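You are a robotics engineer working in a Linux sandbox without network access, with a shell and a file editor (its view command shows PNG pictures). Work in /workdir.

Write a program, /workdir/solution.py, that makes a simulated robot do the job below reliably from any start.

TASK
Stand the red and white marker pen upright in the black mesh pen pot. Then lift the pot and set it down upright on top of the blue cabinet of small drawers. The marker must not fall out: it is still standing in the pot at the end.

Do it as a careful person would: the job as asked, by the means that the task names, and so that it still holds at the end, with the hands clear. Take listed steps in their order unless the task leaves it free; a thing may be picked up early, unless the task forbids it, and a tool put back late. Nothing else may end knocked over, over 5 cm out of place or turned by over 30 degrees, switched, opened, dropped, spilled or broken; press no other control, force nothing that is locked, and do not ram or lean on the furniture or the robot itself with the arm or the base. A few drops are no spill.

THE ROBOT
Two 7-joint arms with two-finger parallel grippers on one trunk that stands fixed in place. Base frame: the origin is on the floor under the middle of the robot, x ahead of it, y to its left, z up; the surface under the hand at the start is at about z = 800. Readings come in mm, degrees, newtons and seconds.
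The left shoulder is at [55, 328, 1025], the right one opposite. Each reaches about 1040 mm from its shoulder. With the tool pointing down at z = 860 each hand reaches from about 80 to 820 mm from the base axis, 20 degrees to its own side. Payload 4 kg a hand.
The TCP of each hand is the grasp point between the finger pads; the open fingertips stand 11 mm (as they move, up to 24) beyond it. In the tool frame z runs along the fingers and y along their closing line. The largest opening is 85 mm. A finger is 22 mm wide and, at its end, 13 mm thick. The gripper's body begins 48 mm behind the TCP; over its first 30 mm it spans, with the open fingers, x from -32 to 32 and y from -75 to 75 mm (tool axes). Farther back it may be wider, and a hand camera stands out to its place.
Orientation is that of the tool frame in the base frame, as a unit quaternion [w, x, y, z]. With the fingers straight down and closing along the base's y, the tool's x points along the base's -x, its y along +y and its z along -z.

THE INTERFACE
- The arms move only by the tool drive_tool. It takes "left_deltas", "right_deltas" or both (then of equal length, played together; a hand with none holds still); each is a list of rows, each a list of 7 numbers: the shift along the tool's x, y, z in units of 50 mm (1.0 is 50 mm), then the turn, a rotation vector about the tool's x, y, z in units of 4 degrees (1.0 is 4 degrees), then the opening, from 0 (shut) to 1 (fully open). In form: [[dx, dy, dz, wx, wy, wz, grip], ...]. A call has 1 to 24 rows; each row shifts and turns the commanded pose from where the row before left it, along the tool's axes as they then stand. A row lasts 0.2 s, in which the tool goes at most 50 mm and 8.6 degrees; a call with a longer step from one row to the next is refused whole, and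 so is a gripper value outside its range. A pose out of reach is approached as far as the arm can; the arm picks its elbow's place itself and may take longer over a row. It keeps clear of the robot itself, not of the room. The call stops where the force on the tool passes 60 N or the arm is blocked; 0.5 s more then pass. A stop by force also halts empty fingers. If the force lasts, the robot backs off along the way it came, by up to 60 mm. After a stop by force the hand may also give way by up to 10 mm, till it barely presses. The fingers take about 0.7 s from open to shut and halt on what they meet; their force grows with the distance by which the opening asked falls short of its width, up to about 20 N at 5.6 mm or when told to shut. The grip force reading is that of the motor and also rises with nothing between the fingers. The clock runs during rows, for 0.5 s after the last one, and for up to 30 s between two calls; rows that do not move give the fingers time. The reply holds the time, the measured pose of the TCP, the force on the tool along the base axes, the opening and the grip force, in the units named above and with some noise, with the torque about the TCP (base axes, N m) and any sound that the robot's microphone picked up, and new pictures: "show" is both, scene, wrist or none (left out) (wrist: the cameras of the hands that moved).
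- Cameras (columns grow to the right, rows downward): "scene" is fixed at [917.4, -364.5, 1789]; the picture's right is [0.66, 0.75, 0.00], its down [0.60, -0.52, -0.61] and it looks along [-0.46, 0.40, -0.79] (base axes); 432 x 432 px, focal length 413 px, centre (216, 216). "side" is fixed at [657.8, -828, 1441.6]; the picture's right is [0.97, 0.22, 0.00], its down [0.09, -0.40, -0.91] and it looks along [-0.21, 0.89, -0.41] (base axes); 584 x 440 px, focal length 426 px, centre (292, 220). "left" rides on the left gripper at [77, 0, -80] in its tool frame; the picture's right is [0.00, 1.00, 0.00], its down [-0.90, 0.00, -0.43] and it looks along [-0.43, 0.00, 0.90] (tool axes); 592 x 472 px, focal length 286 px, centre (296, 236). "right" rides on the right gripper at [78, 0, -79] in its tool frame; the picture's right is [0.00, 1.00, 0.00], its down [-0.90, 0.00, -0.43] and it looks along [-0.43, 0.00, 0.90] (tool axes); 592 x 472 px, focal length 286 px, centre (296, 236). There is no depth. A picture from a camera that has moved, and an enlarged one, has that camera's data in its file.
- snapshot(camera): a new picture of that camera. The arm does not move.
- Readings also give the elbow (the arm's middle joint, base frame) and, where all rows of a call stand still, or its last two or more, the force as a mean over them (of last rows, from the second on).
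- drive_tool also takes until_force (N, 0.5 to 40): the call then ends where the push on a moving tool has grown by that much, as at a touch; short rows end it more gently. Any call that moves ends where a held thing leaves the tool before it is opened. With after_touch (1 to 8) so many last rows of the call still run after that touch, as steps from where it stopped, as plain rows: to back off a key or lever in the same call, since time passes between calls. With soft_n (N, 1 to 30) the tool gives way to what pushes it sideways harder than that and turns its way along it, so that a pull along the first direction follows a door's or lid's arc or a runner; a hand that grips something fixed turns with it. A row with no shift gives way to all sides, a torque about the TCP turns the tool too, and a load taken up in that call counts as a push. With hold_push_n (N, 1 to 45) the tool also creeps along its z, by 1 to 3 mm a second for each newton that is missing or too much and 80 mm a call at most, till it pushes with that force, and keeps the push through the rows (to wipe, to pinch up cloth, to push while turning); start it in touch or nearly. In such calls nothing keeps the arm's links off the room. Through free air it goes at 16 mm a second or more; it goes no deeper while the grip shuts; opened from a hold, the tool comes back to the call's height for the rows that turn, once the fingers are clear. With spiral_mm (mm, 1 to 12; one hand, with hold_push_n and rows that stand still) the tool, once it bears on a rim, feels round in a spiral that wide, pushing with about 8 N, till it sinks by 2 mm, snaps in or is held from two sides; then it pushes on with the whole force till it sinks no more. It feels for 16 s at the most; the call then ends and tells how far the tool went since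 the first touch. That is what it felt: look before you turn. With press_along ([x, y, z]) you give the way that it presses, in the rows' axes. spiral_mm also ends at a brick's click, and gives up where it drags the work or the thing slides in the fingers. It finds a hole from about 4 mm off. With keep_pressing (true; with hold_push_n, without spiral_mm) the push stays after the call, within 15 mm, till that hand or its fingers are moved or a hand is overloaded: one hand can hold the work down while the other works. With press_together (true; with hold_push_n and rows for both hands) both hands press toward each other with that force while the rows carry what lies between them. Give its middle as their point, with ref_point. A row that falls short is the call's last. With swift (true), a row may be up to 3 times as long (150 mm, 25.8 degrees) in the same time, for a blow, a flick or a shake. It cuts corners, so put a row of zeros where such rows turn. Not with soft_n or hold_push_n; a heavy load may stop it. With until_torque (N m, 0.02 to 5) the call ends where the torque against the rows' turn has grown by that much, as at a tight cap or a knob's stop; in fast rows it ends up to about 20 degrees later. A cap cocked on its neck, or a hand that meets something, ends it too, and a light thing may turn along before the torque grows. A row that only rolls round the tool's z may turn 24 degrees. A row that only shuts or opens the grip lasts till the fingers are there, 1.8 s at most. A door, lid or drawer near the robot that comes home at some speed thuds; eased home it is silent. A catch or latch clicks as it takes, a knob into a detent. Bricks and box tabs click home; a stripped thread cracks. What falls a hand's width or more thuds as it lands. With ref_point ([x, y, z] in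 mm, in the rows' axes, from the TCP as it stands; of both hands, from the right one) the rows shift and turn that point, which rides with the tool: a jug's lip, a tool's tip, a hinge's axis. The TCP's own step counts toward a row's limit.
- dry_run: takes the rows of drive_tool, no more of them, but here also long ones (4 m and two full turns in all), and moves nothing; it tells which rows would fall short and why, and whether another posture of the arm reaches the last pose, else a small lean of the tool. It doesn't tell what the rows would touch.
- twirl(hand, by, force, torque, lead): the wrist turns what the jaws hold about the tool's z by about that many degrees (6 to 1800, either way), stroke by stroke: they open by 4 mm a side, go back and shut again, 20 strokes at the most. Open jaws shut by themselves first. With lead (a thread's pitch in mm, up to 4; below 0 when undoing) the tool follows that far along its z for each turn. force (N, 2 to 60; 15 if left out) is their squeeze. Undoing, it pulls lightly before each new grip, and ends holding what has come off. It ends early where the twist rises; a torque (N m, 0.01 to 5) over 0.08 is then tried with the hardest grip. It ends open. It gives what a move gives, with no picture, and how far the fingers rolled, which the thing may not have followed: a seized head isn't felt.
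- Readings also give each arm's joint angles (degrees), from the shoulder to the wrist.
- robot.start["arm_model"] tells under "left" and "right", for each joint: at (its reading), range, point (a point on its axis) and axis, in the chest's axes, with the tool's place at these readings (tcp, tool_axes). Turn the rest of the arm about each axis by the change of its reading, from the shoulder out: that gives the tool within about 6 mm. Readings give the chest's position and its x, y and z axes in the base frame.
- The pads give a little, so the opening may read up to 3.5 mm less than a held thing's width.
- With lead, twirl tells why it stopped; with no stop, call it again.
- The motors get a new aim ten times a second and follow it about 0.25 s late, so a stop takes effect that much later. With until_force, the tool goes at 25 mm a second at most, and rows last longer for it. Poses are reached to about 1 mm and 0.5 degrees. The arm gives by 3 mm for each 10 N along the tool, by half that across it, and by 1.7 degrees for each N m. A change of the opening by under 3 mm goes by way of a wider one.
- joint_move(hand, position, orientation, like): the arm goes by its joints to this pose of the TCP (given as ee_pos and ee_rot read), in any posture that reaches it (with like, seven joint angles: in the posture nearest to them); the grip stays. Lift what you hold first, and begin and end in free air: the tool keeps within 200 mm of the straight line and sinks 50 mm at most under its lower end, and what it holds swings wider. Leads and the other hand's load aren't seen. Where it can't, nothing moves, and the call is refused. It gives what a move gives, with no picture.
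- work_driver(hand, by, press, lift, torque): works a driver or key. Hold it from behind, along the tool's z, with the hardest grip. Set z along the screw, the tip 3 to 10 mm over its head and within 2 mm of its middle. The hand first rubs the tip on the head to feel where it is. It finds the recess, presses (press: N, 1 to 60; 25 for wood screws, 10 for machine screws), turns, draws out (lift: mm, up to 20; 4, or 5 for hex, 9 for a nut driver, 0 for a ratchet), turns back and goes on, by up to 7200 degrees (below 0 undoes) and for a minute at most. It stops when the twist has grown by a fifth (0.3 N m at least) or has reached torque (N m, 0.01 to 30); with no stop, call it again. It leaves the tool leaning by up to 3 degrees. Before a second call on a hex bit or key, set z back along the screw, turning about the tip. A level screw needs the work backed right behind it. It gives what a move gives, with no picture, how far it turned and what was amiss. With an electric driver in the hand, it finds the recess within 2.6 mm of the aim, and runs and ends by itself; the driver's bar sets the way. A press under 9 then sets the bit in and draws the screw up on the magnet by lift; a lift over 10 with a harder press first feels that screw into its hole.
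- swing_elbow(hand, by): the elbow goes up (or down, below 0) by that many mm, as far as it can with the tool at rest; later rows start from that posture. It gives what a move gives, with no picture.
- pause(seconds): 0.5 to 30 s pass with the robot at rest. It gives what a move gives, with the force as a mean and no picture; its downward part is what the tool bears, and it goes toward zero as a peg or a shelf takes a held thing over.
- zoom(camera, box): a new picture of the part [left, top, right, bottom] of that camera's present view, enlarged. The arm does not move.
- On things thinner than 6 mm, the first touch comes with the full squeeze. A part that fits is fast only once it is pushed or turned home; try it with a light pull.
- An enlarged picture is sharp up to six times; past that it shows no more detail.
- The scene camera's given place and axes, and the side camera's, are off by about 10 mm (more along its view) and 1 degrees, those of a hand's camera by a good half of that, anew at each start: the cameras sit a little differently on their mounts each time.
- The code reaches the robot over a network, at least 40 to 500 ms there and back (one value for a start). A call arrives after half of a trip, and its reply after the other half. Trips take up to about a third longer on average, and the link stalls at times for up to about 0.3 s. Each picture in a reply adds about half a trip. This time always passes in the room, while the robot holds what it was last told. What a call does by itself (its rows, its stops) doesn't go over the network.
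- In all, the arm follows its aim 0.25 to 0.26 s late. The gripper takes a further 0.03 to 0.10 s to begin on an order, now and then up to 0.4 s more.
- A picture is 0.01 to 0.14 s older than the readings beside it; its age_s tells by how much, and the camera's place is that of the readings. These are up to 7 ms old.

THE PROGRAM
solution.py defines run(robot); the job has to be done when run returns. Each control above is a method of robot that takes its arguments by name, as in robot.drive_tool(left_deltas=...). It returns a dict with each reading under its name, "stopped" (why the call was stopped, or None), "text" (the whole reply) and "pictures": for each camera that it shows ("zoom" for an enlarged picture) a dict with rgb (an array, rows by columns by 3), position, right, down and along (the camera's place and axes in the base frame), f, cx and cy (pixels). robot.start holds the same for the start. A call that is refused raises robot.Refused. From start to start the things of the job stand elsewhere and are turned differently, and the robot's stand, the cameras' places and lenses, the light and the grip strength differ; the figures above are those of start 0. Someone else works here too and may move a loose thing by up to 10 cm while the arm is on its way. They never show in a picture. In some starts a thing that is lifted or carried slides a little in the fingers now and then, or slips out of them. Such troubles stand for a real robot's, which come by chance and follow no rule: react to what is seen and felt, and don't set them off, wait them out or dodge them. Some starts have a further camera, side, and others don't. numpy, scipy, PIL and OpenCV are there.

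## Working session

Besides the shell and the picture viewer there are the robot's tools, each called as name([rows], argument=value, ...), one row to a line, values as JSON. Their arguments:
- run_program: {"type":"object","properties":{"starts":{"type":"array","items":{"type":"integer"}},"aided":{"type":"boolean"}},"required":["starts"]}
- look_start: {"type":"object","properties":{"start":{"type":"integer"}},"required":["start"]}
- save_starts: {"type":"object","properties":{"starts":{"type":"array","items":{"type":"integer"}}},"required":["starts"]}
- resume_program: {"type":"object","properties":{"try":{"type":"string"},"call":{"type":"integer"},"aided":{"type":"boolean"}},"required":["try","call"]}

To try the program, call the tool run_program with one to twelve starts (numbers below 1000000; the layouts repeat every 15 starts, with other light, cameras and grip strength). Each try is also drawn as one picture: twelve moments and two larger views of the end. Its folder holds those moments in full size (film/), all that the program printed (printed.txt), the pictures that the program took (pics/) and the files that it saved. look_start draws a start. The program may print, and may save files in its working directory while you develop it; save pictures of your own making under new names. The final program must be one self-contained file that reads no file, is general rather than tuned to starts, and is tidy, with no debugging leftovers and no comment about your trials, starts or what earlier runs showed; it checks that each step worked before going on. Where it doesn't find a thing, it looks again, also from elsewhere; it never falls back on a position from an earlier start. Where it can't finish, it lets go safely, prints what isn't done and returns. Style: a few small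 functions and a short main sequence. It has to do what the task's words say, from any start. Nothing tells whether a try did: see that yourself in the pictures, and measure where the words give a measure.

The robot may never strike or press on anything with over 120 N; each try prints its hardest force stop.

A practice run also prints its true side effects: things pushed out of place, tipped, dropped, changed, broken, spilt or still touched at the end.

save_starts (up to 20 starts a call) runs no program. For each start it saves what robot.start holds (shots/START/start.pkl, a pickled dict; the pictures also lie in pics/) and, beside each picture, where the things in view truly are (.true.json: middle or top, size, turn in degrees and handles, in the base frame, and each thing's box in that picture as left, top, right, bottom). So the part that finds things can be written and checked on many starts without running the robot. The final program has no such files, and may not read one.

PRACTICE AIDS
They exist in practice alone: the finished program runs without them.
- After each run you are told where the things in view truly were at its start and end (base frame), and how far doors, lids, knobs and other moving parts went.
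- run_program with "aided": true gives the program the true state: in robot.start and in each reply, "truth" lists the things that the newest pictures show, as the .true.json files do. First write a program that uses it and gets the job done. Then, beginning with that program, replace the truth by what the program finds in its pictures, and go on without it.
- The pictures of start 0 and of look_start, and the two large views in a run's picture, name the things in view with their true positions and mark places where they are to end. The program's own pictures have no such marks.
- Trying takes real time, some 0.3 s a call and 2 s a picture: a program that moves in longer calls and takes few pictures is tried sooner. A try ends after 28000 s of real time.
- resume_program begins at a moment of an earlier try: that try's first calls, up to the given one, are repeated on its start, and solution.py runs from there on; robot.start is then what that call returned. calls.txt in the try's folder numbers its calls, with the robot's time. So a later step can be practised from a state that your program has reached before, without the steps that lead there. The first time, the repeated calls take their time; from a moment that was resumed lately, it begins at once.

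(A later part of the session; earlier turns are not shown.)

View /workdir/dev/v.png

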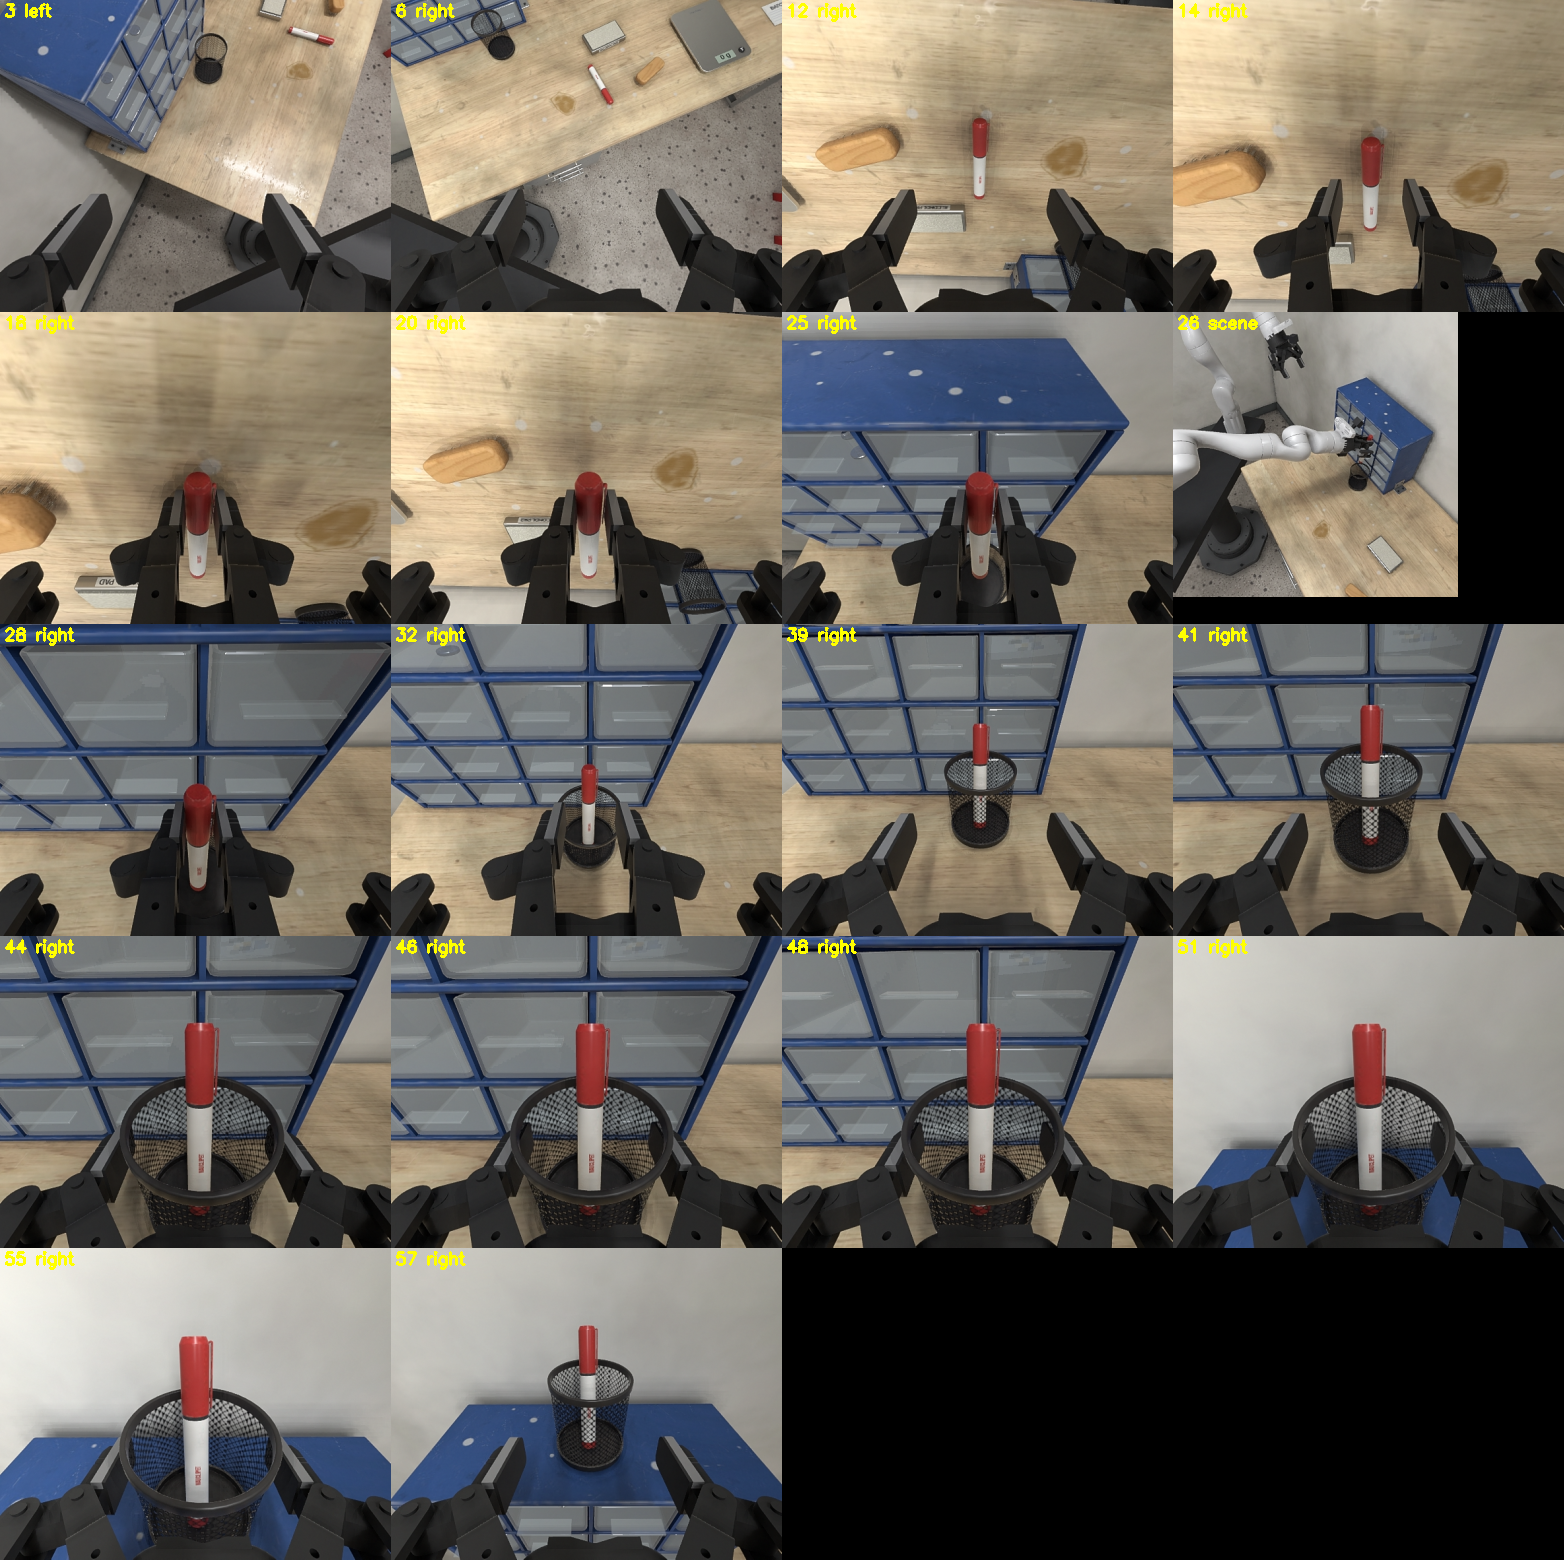

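```bash
cd /workdir && ls && ls dev runs && cat dev/p0_head.py dev/p1_motion.py
```

```text
dev
pics
runs
shots
solution.py
start0
dev:
aided_main.py
base.py
debug.py
events.py
kin.py
m_left.png
m_right.png
m_scene.png
m_side.png
mont.py
ov.py
p0_head.py
p1_motion.py
p3_plan.py
sheet.py
t.py
v.png

runs:
002_start2
003_start2
004_start2
005_start2
006_start1
006_start2
007_start0
007_start13
007_start3
007_start4
007_start5
007_start6
007_start7
007_start8
"""Stand the marker in the mesh pot, then set the pot on top of the blue cabinet.

Lengths are in mm and angles in degrees.  A pose is a 4 x 4 matrix in the base frame.
"""
from itertools import product

import cv2
import numpy as np
from scipy.optimize import least_squares, minimize
from scipy.spatial.transform import Rotation as Rot

HANDS = ("left", "right")
UP = np.array([0.0, 0.0, 1.0])
BENCH = 800.0
CABINET = np.array([400.0, 160.0, 300.0])
POT_RADIUS, POT_HEIGHT, POT_FLOOR = 40.0, 98.0, 7.0
PEN_LENGTH, PEN_RADIUS = 135.0, 9.0
OPEN = 85.0


class Trouble(Exception):
    """A step didn't work."""


# ---------------------------------------------------------------- poses

def pose(position=(0, 0, 0), axes="z", angles=0):
    """The pose at a position, turned by Euler angles."""
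    result = np.eye(4)
    result[:3, :3] = Rot.from_euler(axes, angles, degrees=True).as_matrix()
    result[:3, 3] = position
    return result


def aim(position, heading, tilt):
    """A tool pose, camera on top, with the fingers tilted from straight down toward a heading."""
    return pose(position, "ZYX", [heading, -tilt, 180])


def carried(frame, points):
    """Points given in a frame (or in many), in the base frame."""
    return np.asarray(points) @ np.swapaxes(frame[..., :3, :3], -1, -2) + frame[..., None, :3, 3]


def raised(frame, height):
    return pose(height * UP) @ frame


def backed(tool, distance):
    return tool @ pose([0, 0, -distance])


def between(start, end, count):
    """Evenly spaced poses after start, up to and with end."""
    turn = Rot.from_matrix(start[:3, :3].T @ end[:3, :3]).as_rotvec()
    share = np.arange(1, count + 1)[:, None] / count
    poses = np.tile(np.eye(4), (count, 1, 1))
    poses[:, :3, :3] = start[:3, :3] @ Rot.from_rotvec(share * turn).as_matrix()
    poses[:, :3, 3] = start[:3, 3] + share * (end - start)[:3, 3]
    return list(poses)


def apart(a, b):
    """The distance and the angle between two poses."""
    return np.linalg.norm((a - b)[:3, 3]), np.degrees(Rot.from_matrix(a[:3, :3].T @ b[:3, :3]).magnitude())


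def heading_of(vector):
    return np.degrees(np.arctan2(vector[1], vector[0]))


# ---------------------------------------------------------------- arms

HAND_BALLS = np.array(
    [(0, 0, -z, 46) for z in (310, 260, 210)] + [(0, 0, -165, 42), (0, 0, -120, 42), (0, 0, -75, 30),
     (82, 0, -98, 26), (-40, 0, -102, 26), (58, 26, -153, 28), (58, -26, -153, 28)]
    + [(0, y, z, 20) for y in (-58, 58) for z in (-80, -40)], float)


class Arm:
    """The kinematics of one arm; every method works on many postures at once."""

    def __init__(self, start, hand):
        model, chest = start["arm_model"][hand], np.array(start["chest axes"])
        self.at, self.limits = np.array(model["at"]), np.array(model["range"]).T
        self.points = np.array(model["point"]) @ chest + start["chest position"]
        self.axes = np.array(model["axis"]) @ chest
        self.tool = pose(np.array(model["tcp"]) @ chest + start["chest position"])
        self.tool[:3, :3] = (np.array(model["tool_axes"]) @ chest).T
        tool, points, axes = (part[0] for part in self.forward(np.zeros((1, 7))))
        self.signs = np.sign(axes[:, 1] + axes[:, 2])
        self.shoulder = points[1]
        self.lengths = np.diff([points[1, 2], points[3, 2], points[5, 2], tool[2, 3]])

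    def forward(self, joints):
        """The tool's pose, and a point on each joint's axis with that axis."""
        frame, points, axes = np.tile(np.eye(4), (len(joints), 1, 1)), [], []
        for point, axis, angle in zip(self.points, self.axes, np.radians(joints - self.at).T):
            points.append(carried(frame, [point])[:, 0])
            axes.append(frame[:, :3, :3] @ axis)
            frame[:, :3, :3] = frame[:, :3, :3] @ Rot.from_rotvec(angle[:, None] * axis).as_matrix()
            frame[:, :3, 3] = points[-1] - frame[:, :3, :3] @ point
        return frame @ self.tool, np.stack(points, 1), np.stack(axes, 1)

    def postures(self, tools, swivel, flip):
        """Joint angles for tool poses, with the elbow swung off its highest place and the wrist flipped or not."""
        upper, fore, hand = self.lengths
        reach = tools[:, :3, 3] - hand * tools[:, :3, 2] - self.shoulder
        span = np.linalg.norm(reach, axis=1)
        bend = np.arccos(np.clip((span ** 2 - upper ** 2 - fore ** 2) / (2 * upper * fore), -1, 1))
        rise = np.arctan2(fore * np.sin(bend), upper + fore * np.cos(bend))
        turns = np.c_[np.arctan2(reach[:, 1], reach[:, 0]), np.arccos(reach[:, 2] / span), np.radians(swivel)]
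        arm = Rot.from_euler("ZYZ", turns) * Rot.from_euler("y", -rise[:, None])
        tool = Rot.from_matrix(tools[:, :3, :3]) * Rot.from_euler("z", np.pi)
        shoulder = arm.as_euler("ZYZ", degrees=True)
        wrist = ((arm * Rot.from_euler("y", bend[:, None])).inv() * tool).as_euler("ZYZ", degrees=True)
        for angles, other in ((shoulder, abs(shoulder[:, 2]) > 90), (wrist, flip)):
            angles[other] = (angles[other] * [1, -1, 1] + [360, 180, 360]) % 360 - 180
        return np.c_[shoulder, np.degrees(bend), wrist] * self.signs

    def follow(self, joints, tools):
        """The nearest joint angles that bring the tool to these poses, and whether they do."""
        for _ in range(5):
            now, points, axes = self.forward(joints)
            turn = Rot.from_matrix(tools[:, :3, :3] @ now[:, :3, :3].transpose(0, 2, 1)).as_rotvec()
            error = np.c_[(tools - now)[:, :3, 3] / 300, turn]
            effect = np.concatenate([np.cross(axes, now[:, None, :3, 3] - points) / 300, axes], 2)
            step = effect @ np.linalg.solve(effect.transpose(0, 2, 1) @ effect + 1e-3 * np.eye(6), error[..., None])
            joints = joints + np.degrees(step[..., 0])
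        return joints, np.linalg.norm(error, axis=1) < 0.005

    def balls(self, joints, extra):
        """Centres and radii of balls that cover the arm, the hand and the extra ones in the tool's frame."""
        tool, points, _ = self.forward(joints)
        links = [points[:, j] + share * (points[:, j + 2] - points[:, j])
                 for j in (1, 3) for share in np.arange(0, 1, 0.2)]
        hand = np.vstack([HAND_BALLS, *extra])
        return (np.concatenate([np.stack(links, 1), carried(tool, hand[:, :3])], 1),
                np.r_[np.full(len(links), 52), hand[:, 3]])


def finger_balls(gap):
    return [(0, side * (gap / 2 + 5), z, 13) for side in (-1, 1) for z in (-15, fingertip(gap) - 12)]


def fingertip(gap):
    """How far the fingers stand beyond the TCP."""
    return 24 - 13 * (gap / OPEN) ** 2


def box_distance(points, half):
    excess = abs(points) - half
    return np.linalg.norm(np.maximum(excess, 0), axis=-1) + np.minimum(excess.max(-1), 0)


class Rig:
    """The robot, with what it knows of the room: it plans and makes moves that keep clear."""

    def __init__(self, robot):
        self.robot, self.now = robot, robot.start
        self.arms = {hand: Arm(robot.start, hand) for hand in HANDS}
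        self.grip = dict.fromkeys(HANDS, 1.0)
        self.cabinet = None
        self.pot = None

    def joints(self, hand):
        return np.array([self.now[hand + "_joint angles"]])

    def gap(self, hand):
        return self.now[hand + "_finger_gap"]

    def tool(self, hand):
        tool = pose(self.now[hand + "_ee_pos"])
        tool[:3, :3] = Rot.from_quat(np.roll(self.now[hand + "_ee_rot"], -1)).as_matrix()
        return tool

    def clearance(self, hand, joints, extra, mind_pot=True, clutter=0):
        """The least distance to the bench, cabinet, wall, pot, mast and other arm, for each posture."""
        centres, radii = self.arms[hand].balls(joints, extra)
        other = HANDS[hand == "left"]
        others, other_radii = self.arms[other].balls(self.joints(other), finger_balls(OPEN))
        local = carried(np.linalg.inv(self.cabinet), centres)
        distances = [centres[..., 2] - BENCH - clutter,
                     box_distance(local - [0, -4, CABINET[2] / 2], CABINET / 2 + [0, 4, 0]),
                     CABINET[1] / 2 + 10 - local[..., 1],
                     box_distance(centres - [-50, 0, 1200], [70, 60, 420]),
                     (np.linalg.norm(centres[:, :, None] - others, axis=-1) - other_radii).min(-1) - 20]
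        if mind_pot and self.pot is not None:
            offset = centres - self.pot
            side = np.stack([np.hypot(offset[..., 0], offset[..., 1]), offset[..., 2]], -1)
            distances.append(box_distance(side, [POT_RADIUS, POT_HEIGHT]))
        return (np.min(distances, 0) - radii).min(1)

    def rate(self, hand, paths, extra, mind_pot=True, here=False):
        """For each path of tool poses, the cost of the best posture to begin it in, and that posture."""
        arm, paths = self.arms[hand], np.array(paths)
        ways = list(product(range(len(paths)), [0] if here else range(-60, 61, 20), [False] if here else [False, True]))
        index, swivel, flip = map(np.array, zip(*ways))
        first = self.joints(hand).repeat(len(index), 0) if here else arm.postures(paths[index, 0], swivel, flip)
        joints, strain = first, np.zeros(len(index))
        base = (swivel / 60) ** 2 + abs(first - self.joints(hand)).max(1) / 200 + (first[:, 4] / 150) ** 2
        for step in range(paths.shape[1]):
            joints, reached = arm.follow(joints, paths[index, step])
            slack = np.minimum(joints - arm.limits[0], arm.limits[1] - joints).min(1)
            room = self.clearance(hand, joints, extra, mind_pot)
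            tight = np.maximum(1 - np.array([slack / 30, joints[:, 3] / 60, room / 40]), 0)
            strain = np.maximum(strain, [3, 3, 4] @ tight ** 2)
            keep = reached & (slack > 3) & (room > 2)
            index, first, joints, strain, base = (a[keep] for a in (index, first if step else joints, joints, strain, base))
            if not keep.any():
                break
        costs, postures = np.full(len(paths), np.inf), np.zeros((len(paths), 7))
        for k in np.argsort(-base - strain):
            costs[index[k]], postures[index[k]] = base[k] + strain[k], first[k]
        return costs, postures

    def route(self, hand, goal, extra):
        """Postures that lead to the goal posture: directly, or else by way of a third one."""
        start, limits = self.joints(hand)[0], self.arms[hand].limits
        needed = min(25, self.clearance(hand, np.array([start, goal]), extra, clutter=35).min() - 3)
        spread = np.linspace(0, 50, 400)[:, None] * np.random.default_rng(0).normal(size=(400, 7))
        for via in np.clip((start + goal) / 2 + spread, limits[0] + 10, limits[1] - 10):
            way = np.vstack([np.linspace(start, via, 25), np.linspace(via, goal, 25)])
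            if self.clearance(hand, way, extra, clutter=35).min() > needed:
                return [start, via, goal]
        raise Trouble(f"the {hand} arm has no clear way")

    def travel(self, hand, goal, load=()):
        """Goes through free air to a posture, in legs short enough to stay on the planned way."""
        stops = self.route(hand, goal, [*finger_balls(self.gap(hand)), *load])
        for a, b in zip(stops, stops[1:]):
            for joints in np.linspace(a, b, int(abs(b - a).max() // 70) + 2)[1:]:
                tools = self.arms[hand].forward(np.linspace(self.joints(hand)[0], joints, 6))[0]
                turn = np.roll(Rot.from_matrix(tools[-1, :3, :3]).as_quat(), 1)
                try:
                    self.now = self.robot.joint_move(hand=hand, position=tools[-1, :3, 3].tolist(),
                                                     orientation=turn.tolist(), like=joints.tolist())
                except self.robot.Refused:
                    self.move(hand, *tools[1:])
                if self.now["stopped"]:
                    raise Trouble(f"the {hand} arm was stopped: {self.now['stopped']}")

    def rows(self, hand, tools, step):
        """The rows that lead along straight lines through these poses."""
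        rows, last = [], self.tool(hand)
        for tool in tools:
            distance, angle = apart(last, tool)
            for stop in between(last, tool, int(max(distance / step, angle / 6)) + 1):
                change, last = np.linalg.inv(last) @ stop, stop
                turn = Rot.from_matrix(change[:3, :3]).as_rotvec(degrees=True)
                rows.append([*(change[:3, 3] / 50).tolist(), *(turn / 4).tolist(), self.grip[hand]])
        return rows

    def move(self, hand, *tools, step=25, **stops):
        """Moves along straight lines and comes to rest; tells whether a touch that was asked for ended it."""
        rows = self.rows(hand, tools, step) + [[0.0] * 6 + [self.grip[hand]]] * 2
        for first in range(0, len(rows), 24):
            self.now = self.robot.drive_tool(**{hand + "_deltas": rows[first:first + 24]}, show="none", **stops)
            if self.now["stopped"]:
                if stops:
                    return True
                raise Trouble(f"the {hand} arm was stopped: {self.now['stopped']}")
        if tools and np.any(np.array(apart(self.tool(hand), tools[-1])) > [8, 4]):
            raise Trouble(f"the {hand} hand fell short")
        return False

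    def set_gap(self, hand, gap):
        self.grip[hand] = gap / OPEN
        self.move(hand)

    def park(self, hand):
        """Draws an arm back to its own side, from where its camera overlooks the bench."""
        postures = np.array([[swing, -15, 0, 100, -20, 65, 35] for swing in (-10, 5, 20, 35)], float)
        room = self.clearance(hand, postures, finger_balls(OPEN))
        goal = postures[np.argmax(np.minimum(room, 60))]
        if room.max() > 20 and abs(goal - self.joints(hand)).max() > 20:
            self.travel(hand, goal)
```

```bash
cd /workdir && cat dev/p3_plan.py dev/aided_main.py dev/debug.py dev/events.py dev/sheet.py dev/mont.py
```

```text
# ---------------------------------------------------------------- plans

PEN_GAP = 42.0
PEN_HOLD = 45.0
POT_HOLD = 74.0


def pen_grasp(pen, pitch, roll):
    """The tool pose that takes a lying marker near its +x end, with the fingertips just off the bench."""
    tool = pen @ pose([PEN_HOLD, 0, 0], "x", roll) @ aim([0, 0, 0], 0, pitch)
    tips = [(x, side * (gap / 2 + 8), fingertip(gap)) for x in (-11, 11) for side in (-1, 1) for gap in (17, PEN_GAP)]
    return backed(tool, (carried(tool, tips)[:, 2].min() - BENCH - 1.5) / tool[2, 2])


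def pen_balls(held):
    return [(*point, PEN_RADIUS) for point in carried(held, [(x, 0, 0) for x in range(-60, 61, 30)])]


def insertion(pot, held, heading, lean):
    """The tool's path that stands a held marker in the pot, leaning away from the hand."""
    foot = pose(pot + POT_FLOOR * UP, "z", heading) @ pose([-0.7 * lean, 0, 1], "y", lean - 90)
    tool = foot @ pose([PEN_LENGTH / 2, 0, 0], "x", 0) @ np.linalg.inv(held)
    return [raised(tool, 150), raised(tool, 75), tool, raised(backed(tool, 70), 30)]


def plan_insertion(rig, hand, held):
    ways = list(product(range(-180, 180, 15), (12, 20)))
    paths = [insertion(rig.pot, held, *way) for way in ways]
    costs, postures = rig.rate(hand, paths, finger_balls(35), mind_pot=False)
    costs += [(lean - 12) / 8 for _, lean in ways]
    best = np.argmin(costs)
    return costs[best], ways[best], postures[best]


def plan_pen(rig, pen):
    """The hand, grasp and posture that suit both picking the marker up and standing it in the pot."""
    plans = []
    for hand, pitch in product(HANDS, (-15, -5, 5, 15, 25)):
        ways = list(product((0, 180), (0, -9, 9, -16, 16)))
        grasps = [pen_grasp(pen @ pose(angles=end), pitch, roll) for end, roll in ways]
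        paths = [[backed(grasp, 110), backed(grasp, 55), grasp] for grasp in grasps]
        costs, postures = rig.rate(hand, paths, finger_balls(PEN_GAP))
        if np.isfinite(costs.min()):
            costs += [end / 15 + (roll / 10) ** 2 + ((pitch + 8) / 20) ** 2 for end, roll in ways]
            best = np.argmin(costs)
            held = np.linalg.inv(pen_grasp(pen, pitch, 0)) @ pen
            plans.append((costs[best] + plan_insertion(rig, hand, held)[0], hand, (pitch, *ways[best]), postures[best]))
    if not plans or np.isinf(min(plan[0] for plan in plans)):
        raise Trouble("the marker is out of reach")
    return min(plans, key=lambda plan: plan[0])[1:]


def pot_grasp(pot, heading, tilt):
    """The tool pose that has the pot between the pads, from the side."""
    return backed(aim(pot + POT_HOLD * UP, heading, tilt), 2)


def pot_path(rig, pot, heading, tilt, turn, shift):
    """The tool's poses before the pot, at it, on the way up and over, on the cabinet and drawn back."""
    grasp = pot_grasp(pot, heading, tilt)
    inward = rig.cabinet[:3, 1]
    away = pose(-inward * np.clip((pot - rig.cabinet[:3, 3]) @ inward + 170, 0, 50))
    place = pot_grasp(carried(rig.cabinet, [[shift, -5, CABINET[2]]])[0], heading_of(inward) + turn, tilt)
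    return [raised(backed(grasp, 110), 25), grasp, raised(grasp, 15), away @ raised(grasp, 50),
            away @ raised(grasp, CABINET[2] + 45), raised(place, 45), place, backed(place, 90)]


def plan_pot(rig):
    """The hand, way and posture that suit both picking the pot up and setting it on the cabinet."""
    plans = [(np.inf,)]
    for rank, (tilt, shift) in enumerate([(78, 0), (68, 0), (78, -70), (78, 70), (68, -120), (68, 120)]):
        ways = list(product(range(-180, 180, 15), [tilt], (-60, -40, -20, 0, 25, 50), [shift]))
        paths = [pot_path(rig, rig.pot, *way) for way in ways]
        swings = np.array([apart(path[1], path[-1])[1] for path in paths])
        paths = [[p[0], *between(*p[:2], 2), *p[2:4], *between(*p[3:5], 4), *between(*p[4:6], 6), *p[6:]] for p in paths]
        for hand in HANDS:
            costs, postures = rig.rate(hand, paths, finger_balls(OPEN), mind_pot=False)
            best = np.argmin(costs + swings / 120)
            plans.append((costs[best] + swings[best] / 120 + rank / 2, hand, ways[best], postures[best]))
        best = min(plans, key=lambda plan: plan[0])
        if best[0] < 2.5 + rank / 2:
            break
    if np.isinf(best[0]):
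        raise Trouble("no arm can take the pot to the cabinet")
    return best[1:]


def truth(rig, name):
    return next(t for t in rig.now["truth"] if t["name"] == name)

def true_pen(rig):
    t = truth(rig, "marker pen")
    return pose(t["centre"], "z", t["yaw"])

def true_pot(rig):
    return np.array([*truth(rig, "pen pot")["centre"][:2], BENCH])

def shot(rig, hand):
    rig.now = rig.robot.drive_tool(**{hand + "_deltas": [[0.0] * 6 + [rig.grip[hand]]]}, show="wrist")

def pen_step(rig):
    pen = true_pen(rig); rig.pot = true_pot(rig)
    hand, (pitch, end, roll), q = plan_pen(rig, pen)
    print("PLAN pen", hand, pitch, end, roll, q.round())
    rig.set_gap(hand, OPEN)
    rig.travel(hand, q); shot(rig, hand)
    grasp = pen_grasp(true_pen(rig) @ pose(angles=end), pitch, roll)
    rig.grip[hand] = PEN_GAP / OPEN
    rig.move(hand, backed(grasp, 50)); shot(rig, hand)
    if apart(pen, true_pen(rig))[0] > 8: raise Trouble("pen moved")
    pen = true_pen(rig) @ pose(angles=end)
    grasp = pen_grasp(pen, pitch, roll)
    rig.move(hand, backed(grasp, 15))
    rig.move(hand, grasp, step=4, until_force=5)
    rig.set_gap(hand, 0); shot(rig, hand)
    held = np.linalg.inv(rig.tool(hand)) @ pen
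    rig.move(hand, backed(grasp, 110)); shot(rig, hand)
    if rig.gap(hand) < 10: raise Trouble("no pen")
    held = np.linalg.inv(pen_grasp(pen, pitch, 0)) @ pen
    rig.pot = true_pot(rig)
    cost, way, q = plan_insertion(rig, hand, held)
    print("PLAN ins", way, q.round())
    rig.travel(hand, q, pen_balls(held)); shot(rig, hand)
    if rig.gap(hand) < 10: raise Trouble("no pen")
    rig.robot.snapshot(camera="scene")
    rig.pot = true_pot(rig)
    path = insertion(rig.pot, held, *way)
    rig.move(hand, path[0], raised(path[2], 15)); shot(rig, hand)
    rig.move(hand, raised(path[2], -6), step=1.5, until_force=3)
    rig.set_gap(hand, 35)
    rig.move(hand, path[3]); shot(rig, hand)
    rig.set_gap(hand, OPEN)
    return hand

def pot_step(rig):
    rig.pot = true_pot(rig)
    hand, way, q = plan_pot(rig)
    print("PLAN pot", hand, way, q.round())
    rig.set_gap(hand, OPEN)
    rig.travel(hand, q); shot(rig, hand)
    rig.pot = true_pot(rig)
    path = pot_path(rig, rig.pot, *way)
    rig.move(hand, backed(path[1], 60)); shot(rig, hand)
    if np.linalg.norm(rig.pot - true_pot(rig)) > 8: raise Trouble("pot moved")
    rig.pot = true_pot(rig)
    path = pot_path(rig, rig.pot, *way)
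    rig.move(hand, backed(path[1], 40))
    rig.move(hand, path[1], step=8); shot(rig, hand)
    rig.set_gap(hand, 0); shot(rig, hand)
    rig.move(hand, *path[2:4], step=12); shot(rig, hand)
    rig.move(hand, path[4]); rig.move(hand, path[5]); shot(rig, hand)
    rig.move(hand, raised(path[6], 25), step=10)
    rig.move(hand, raised(path[6], -10), step=1.5, until_force=4)
    rig.set_gap(hand, OPEN); shot(rig, hand)
    rig.move(hand, backed(rig.tool(hand), 90), step=12); shot(rig, hand)
    rig.pot = None
    return hand

def run(robot):
    rig = Rig(robot)
    c = truth(rig, "small parts cabinet top")
    rig.cabinet = pose([*c["top"][:2], BENCH], "z", c["yaw"]); rig.pot = true_pot(rig)
    for hand in HANDS:
        rig.park(hand); shot(rig, hand)
    for step in (pen_step, pot_step):
        for attempt in range(4):
            try:
                rig.park(step(rig)); break
            except Trouble as e:
                print("TROUBLE", e)
                for hand in HANDS:
                    rig.now = robot.pause(seconds=1)
                    rig.set_gap(hand, OPEN)
                    if rig.tool(hand)[2, 3] < 1000: rig.move(hand, backed(rig.tool(hand), 80))
                    rig.park(hand); shot(rig, hand)


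# ---- development logging (not part of the final program)
import pickle as _pickle, builtins as _b
_log = []
def print(*a):
    _log.append(" ".join(str(x) for x in a))
    if not _log[-1].startswith("#"): _b.print(*a)
class _Spy:
    def __init__(s, robot):
        s._r = robot; s.start = robot.start; s.Refused = robot.Refused; s.calls = [("start", {}, robot.start)]
    def __getattr__(s, name):
        def f(**k):
            try: r = getattr(s._r, name)(**k)
            except s.Refused as e:
                print("REFUSED", name, e, k if name == "joint_move" else ""); raise
            s.calls.append((name, k, r))
            h = k.get("hand") or ("left" if "left_deltas" in k else "right" if "right_deltas" in k else None)
            line = f"# {len(s.calls)-1} {name} {h or k.get('camera','')}"
            if h and h + "_ee_pos" in r:
                line += f" t={r['time']} p={r[h+'_ee_pos']} gap={r[h+'_finger_gap']} F={r[h+'_ft_force']} q={np.round(r[h+'_joint angles']).astype(int).tolist()}"
            if r.get("stopped"): line += f" STOP {r['stopped']}"
            extra = [l for l in r["text"].split("\n") if not l.startswith(("time", "left", "right", "chest"))]
            if extra and name not in ("zoom", "snapshot"): line += f" {extra}"
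            for t in r.get("truth", []):
                if t["name"] in ("marker pen", "pen pot"): line += f" | {t['name'][-3:]} {t['centre']} y{t['yaw']} t{t['tilt']}"
            print(line)
            return r
        return f
_run = run
def run(robot):
    spy = _Spy(robot)
    try: _run(spy)
    finally:
        open("log.txt", "w").write("\n".join(_log) + "\n")
        _pickle.dump(spy.calls, open("calls.pkl", "wb"))
"""print changes of the things relative to the hand / bench for runs"""
import sys,pickle,numpy as np,glob,re
from scipy.spatial.transform import Rotation as Rot
def pose(r,h):
    w,x,y,z=r[h+'_ee_rot']; return np.array(r[h+'_ee_pos'],float), Rot.from_quat([x,y,z,w]).as_matrix()
for d in sorted(sum((glob.glob('runs/'+a+'*') for a in sys.argv[1:]),[])):
    calls=pickle.load(open(d+'/calls.pkl','rb')); print('=====',d,len(calls))
    last={}; prev=None
    for i,(n,k,r) in enumerate(calls):
        if r.get('stopped') and 'as much as was asked' not in r['stopped']: print(i,n,'STOP',r['stopped'][:200])
        for l in r['text'].split('\n'):
            if re.search('heard|sound|thud|micro',l): print(i,l)
        if 'left_ee_pos' not in r or 'truth' not in r: continue
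        for t in r['truth']:
            if t['name'] not in('marker pen','pen pot'): continue
            c=np.array(t['centre']); 
            st={'w':(c,t['yaw'],t['tilt'])}
            for h in('left','right'):
                p,R=pose(r,h); st[h]=R.T@(c-p); st[h+'g']=r[h+'_finger_gap']
            o=last.get(t['name']); last[t['name']]=st
            if o is None: continue
            moved=np.linalg.norm(o['w'][0]-c)>2.5
            rel={h:np.linalg.norm(st[h]-o[h]) for h in('left','right')}; h=min(rel,key=lambda h:np.linalg.norm(st[h]))
            if moved and rel[h]>2.5:
                print(i,n,t['name'],o['w'],'->',st['w'],h,'inhand',o[h].round(),'->',st[h].round(),'gap',o[h+'g'],st[h+'g'])
import sys,pickle,cv2,numpy as np
sys.path.insert(0,'dev')
from mont import tile
d=sys.argv[1]; calls=pickle.load(open(d+'/calls.pkl','rb'))
lo,hi=(int(sys.argv[2]),int(sys.argv[3])) if len(sys.argv)>2 else (1,999)
sc=float(sys.argv[4]) if len(sys.argv)>4 else 0.66
ims=[]
for i,(n,k,r) in enumerate(calls):
    if not lo<=i<=hi: continue
    for c,p in r.get('pictures',{}).items():
        im=cv2.resize(p['rgb'][...,::-1],None,fx=sc,fy=sc,interpolation=cv2.INTER_AREA); cv2.putText(im,f'{i} {c}',(4,16),0,0.55,(0,255,255),2); ims.append(im)
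cv2.imwrite('dev/v.png',tile(ims,min(len(ims),4 if sc<0.9 else 3)))
import pickle, numpy as np, cv2, sys
def tile(ims,n,h=None):
    H=max(i.shape[0] for i in ims);W=max(i.shape[1] for i in ims)
    ims=[cv2.copyMakeBorder(i,0,H-i.shape[0],0,W-i.shape[1],0) for i in ims]
    while len(ims)%n: ims.append(np.zeros_like(ims[0]))
    return np.vstack([np.hstack(ims[k:k+n]) for k in range(0,len(ims),n)])
if __name__=='__main__':
  for cam in ['scene','right','left','side']:
    ims=[]
    for i in range(15):
        s=pickle.load(open(f'shots/{i}/start.pkl','rb'))
        im=s['pictures'][cam]['rgb'][...,::-1].copy() if cam in s['pictures'] else np.zeros((10,10,3),np.uint8)
        cv2.putText(im,str(i),(5,25),0,0.8,(0,255,255),2)
        ims.append(im)
    cv2.imwrite(f'dev/m_{cam}.png',tile(ims,4))
```

```bash
cd /workdir && cat dev/p0_head.py dev/p1_motion.py dev/p3_plan.py dev/aided_main.py dev/debug.py > solution.py && python3 -c "import ast;ast.parse(open('solution.py').read())" && echo ok
```

```text
ok
```

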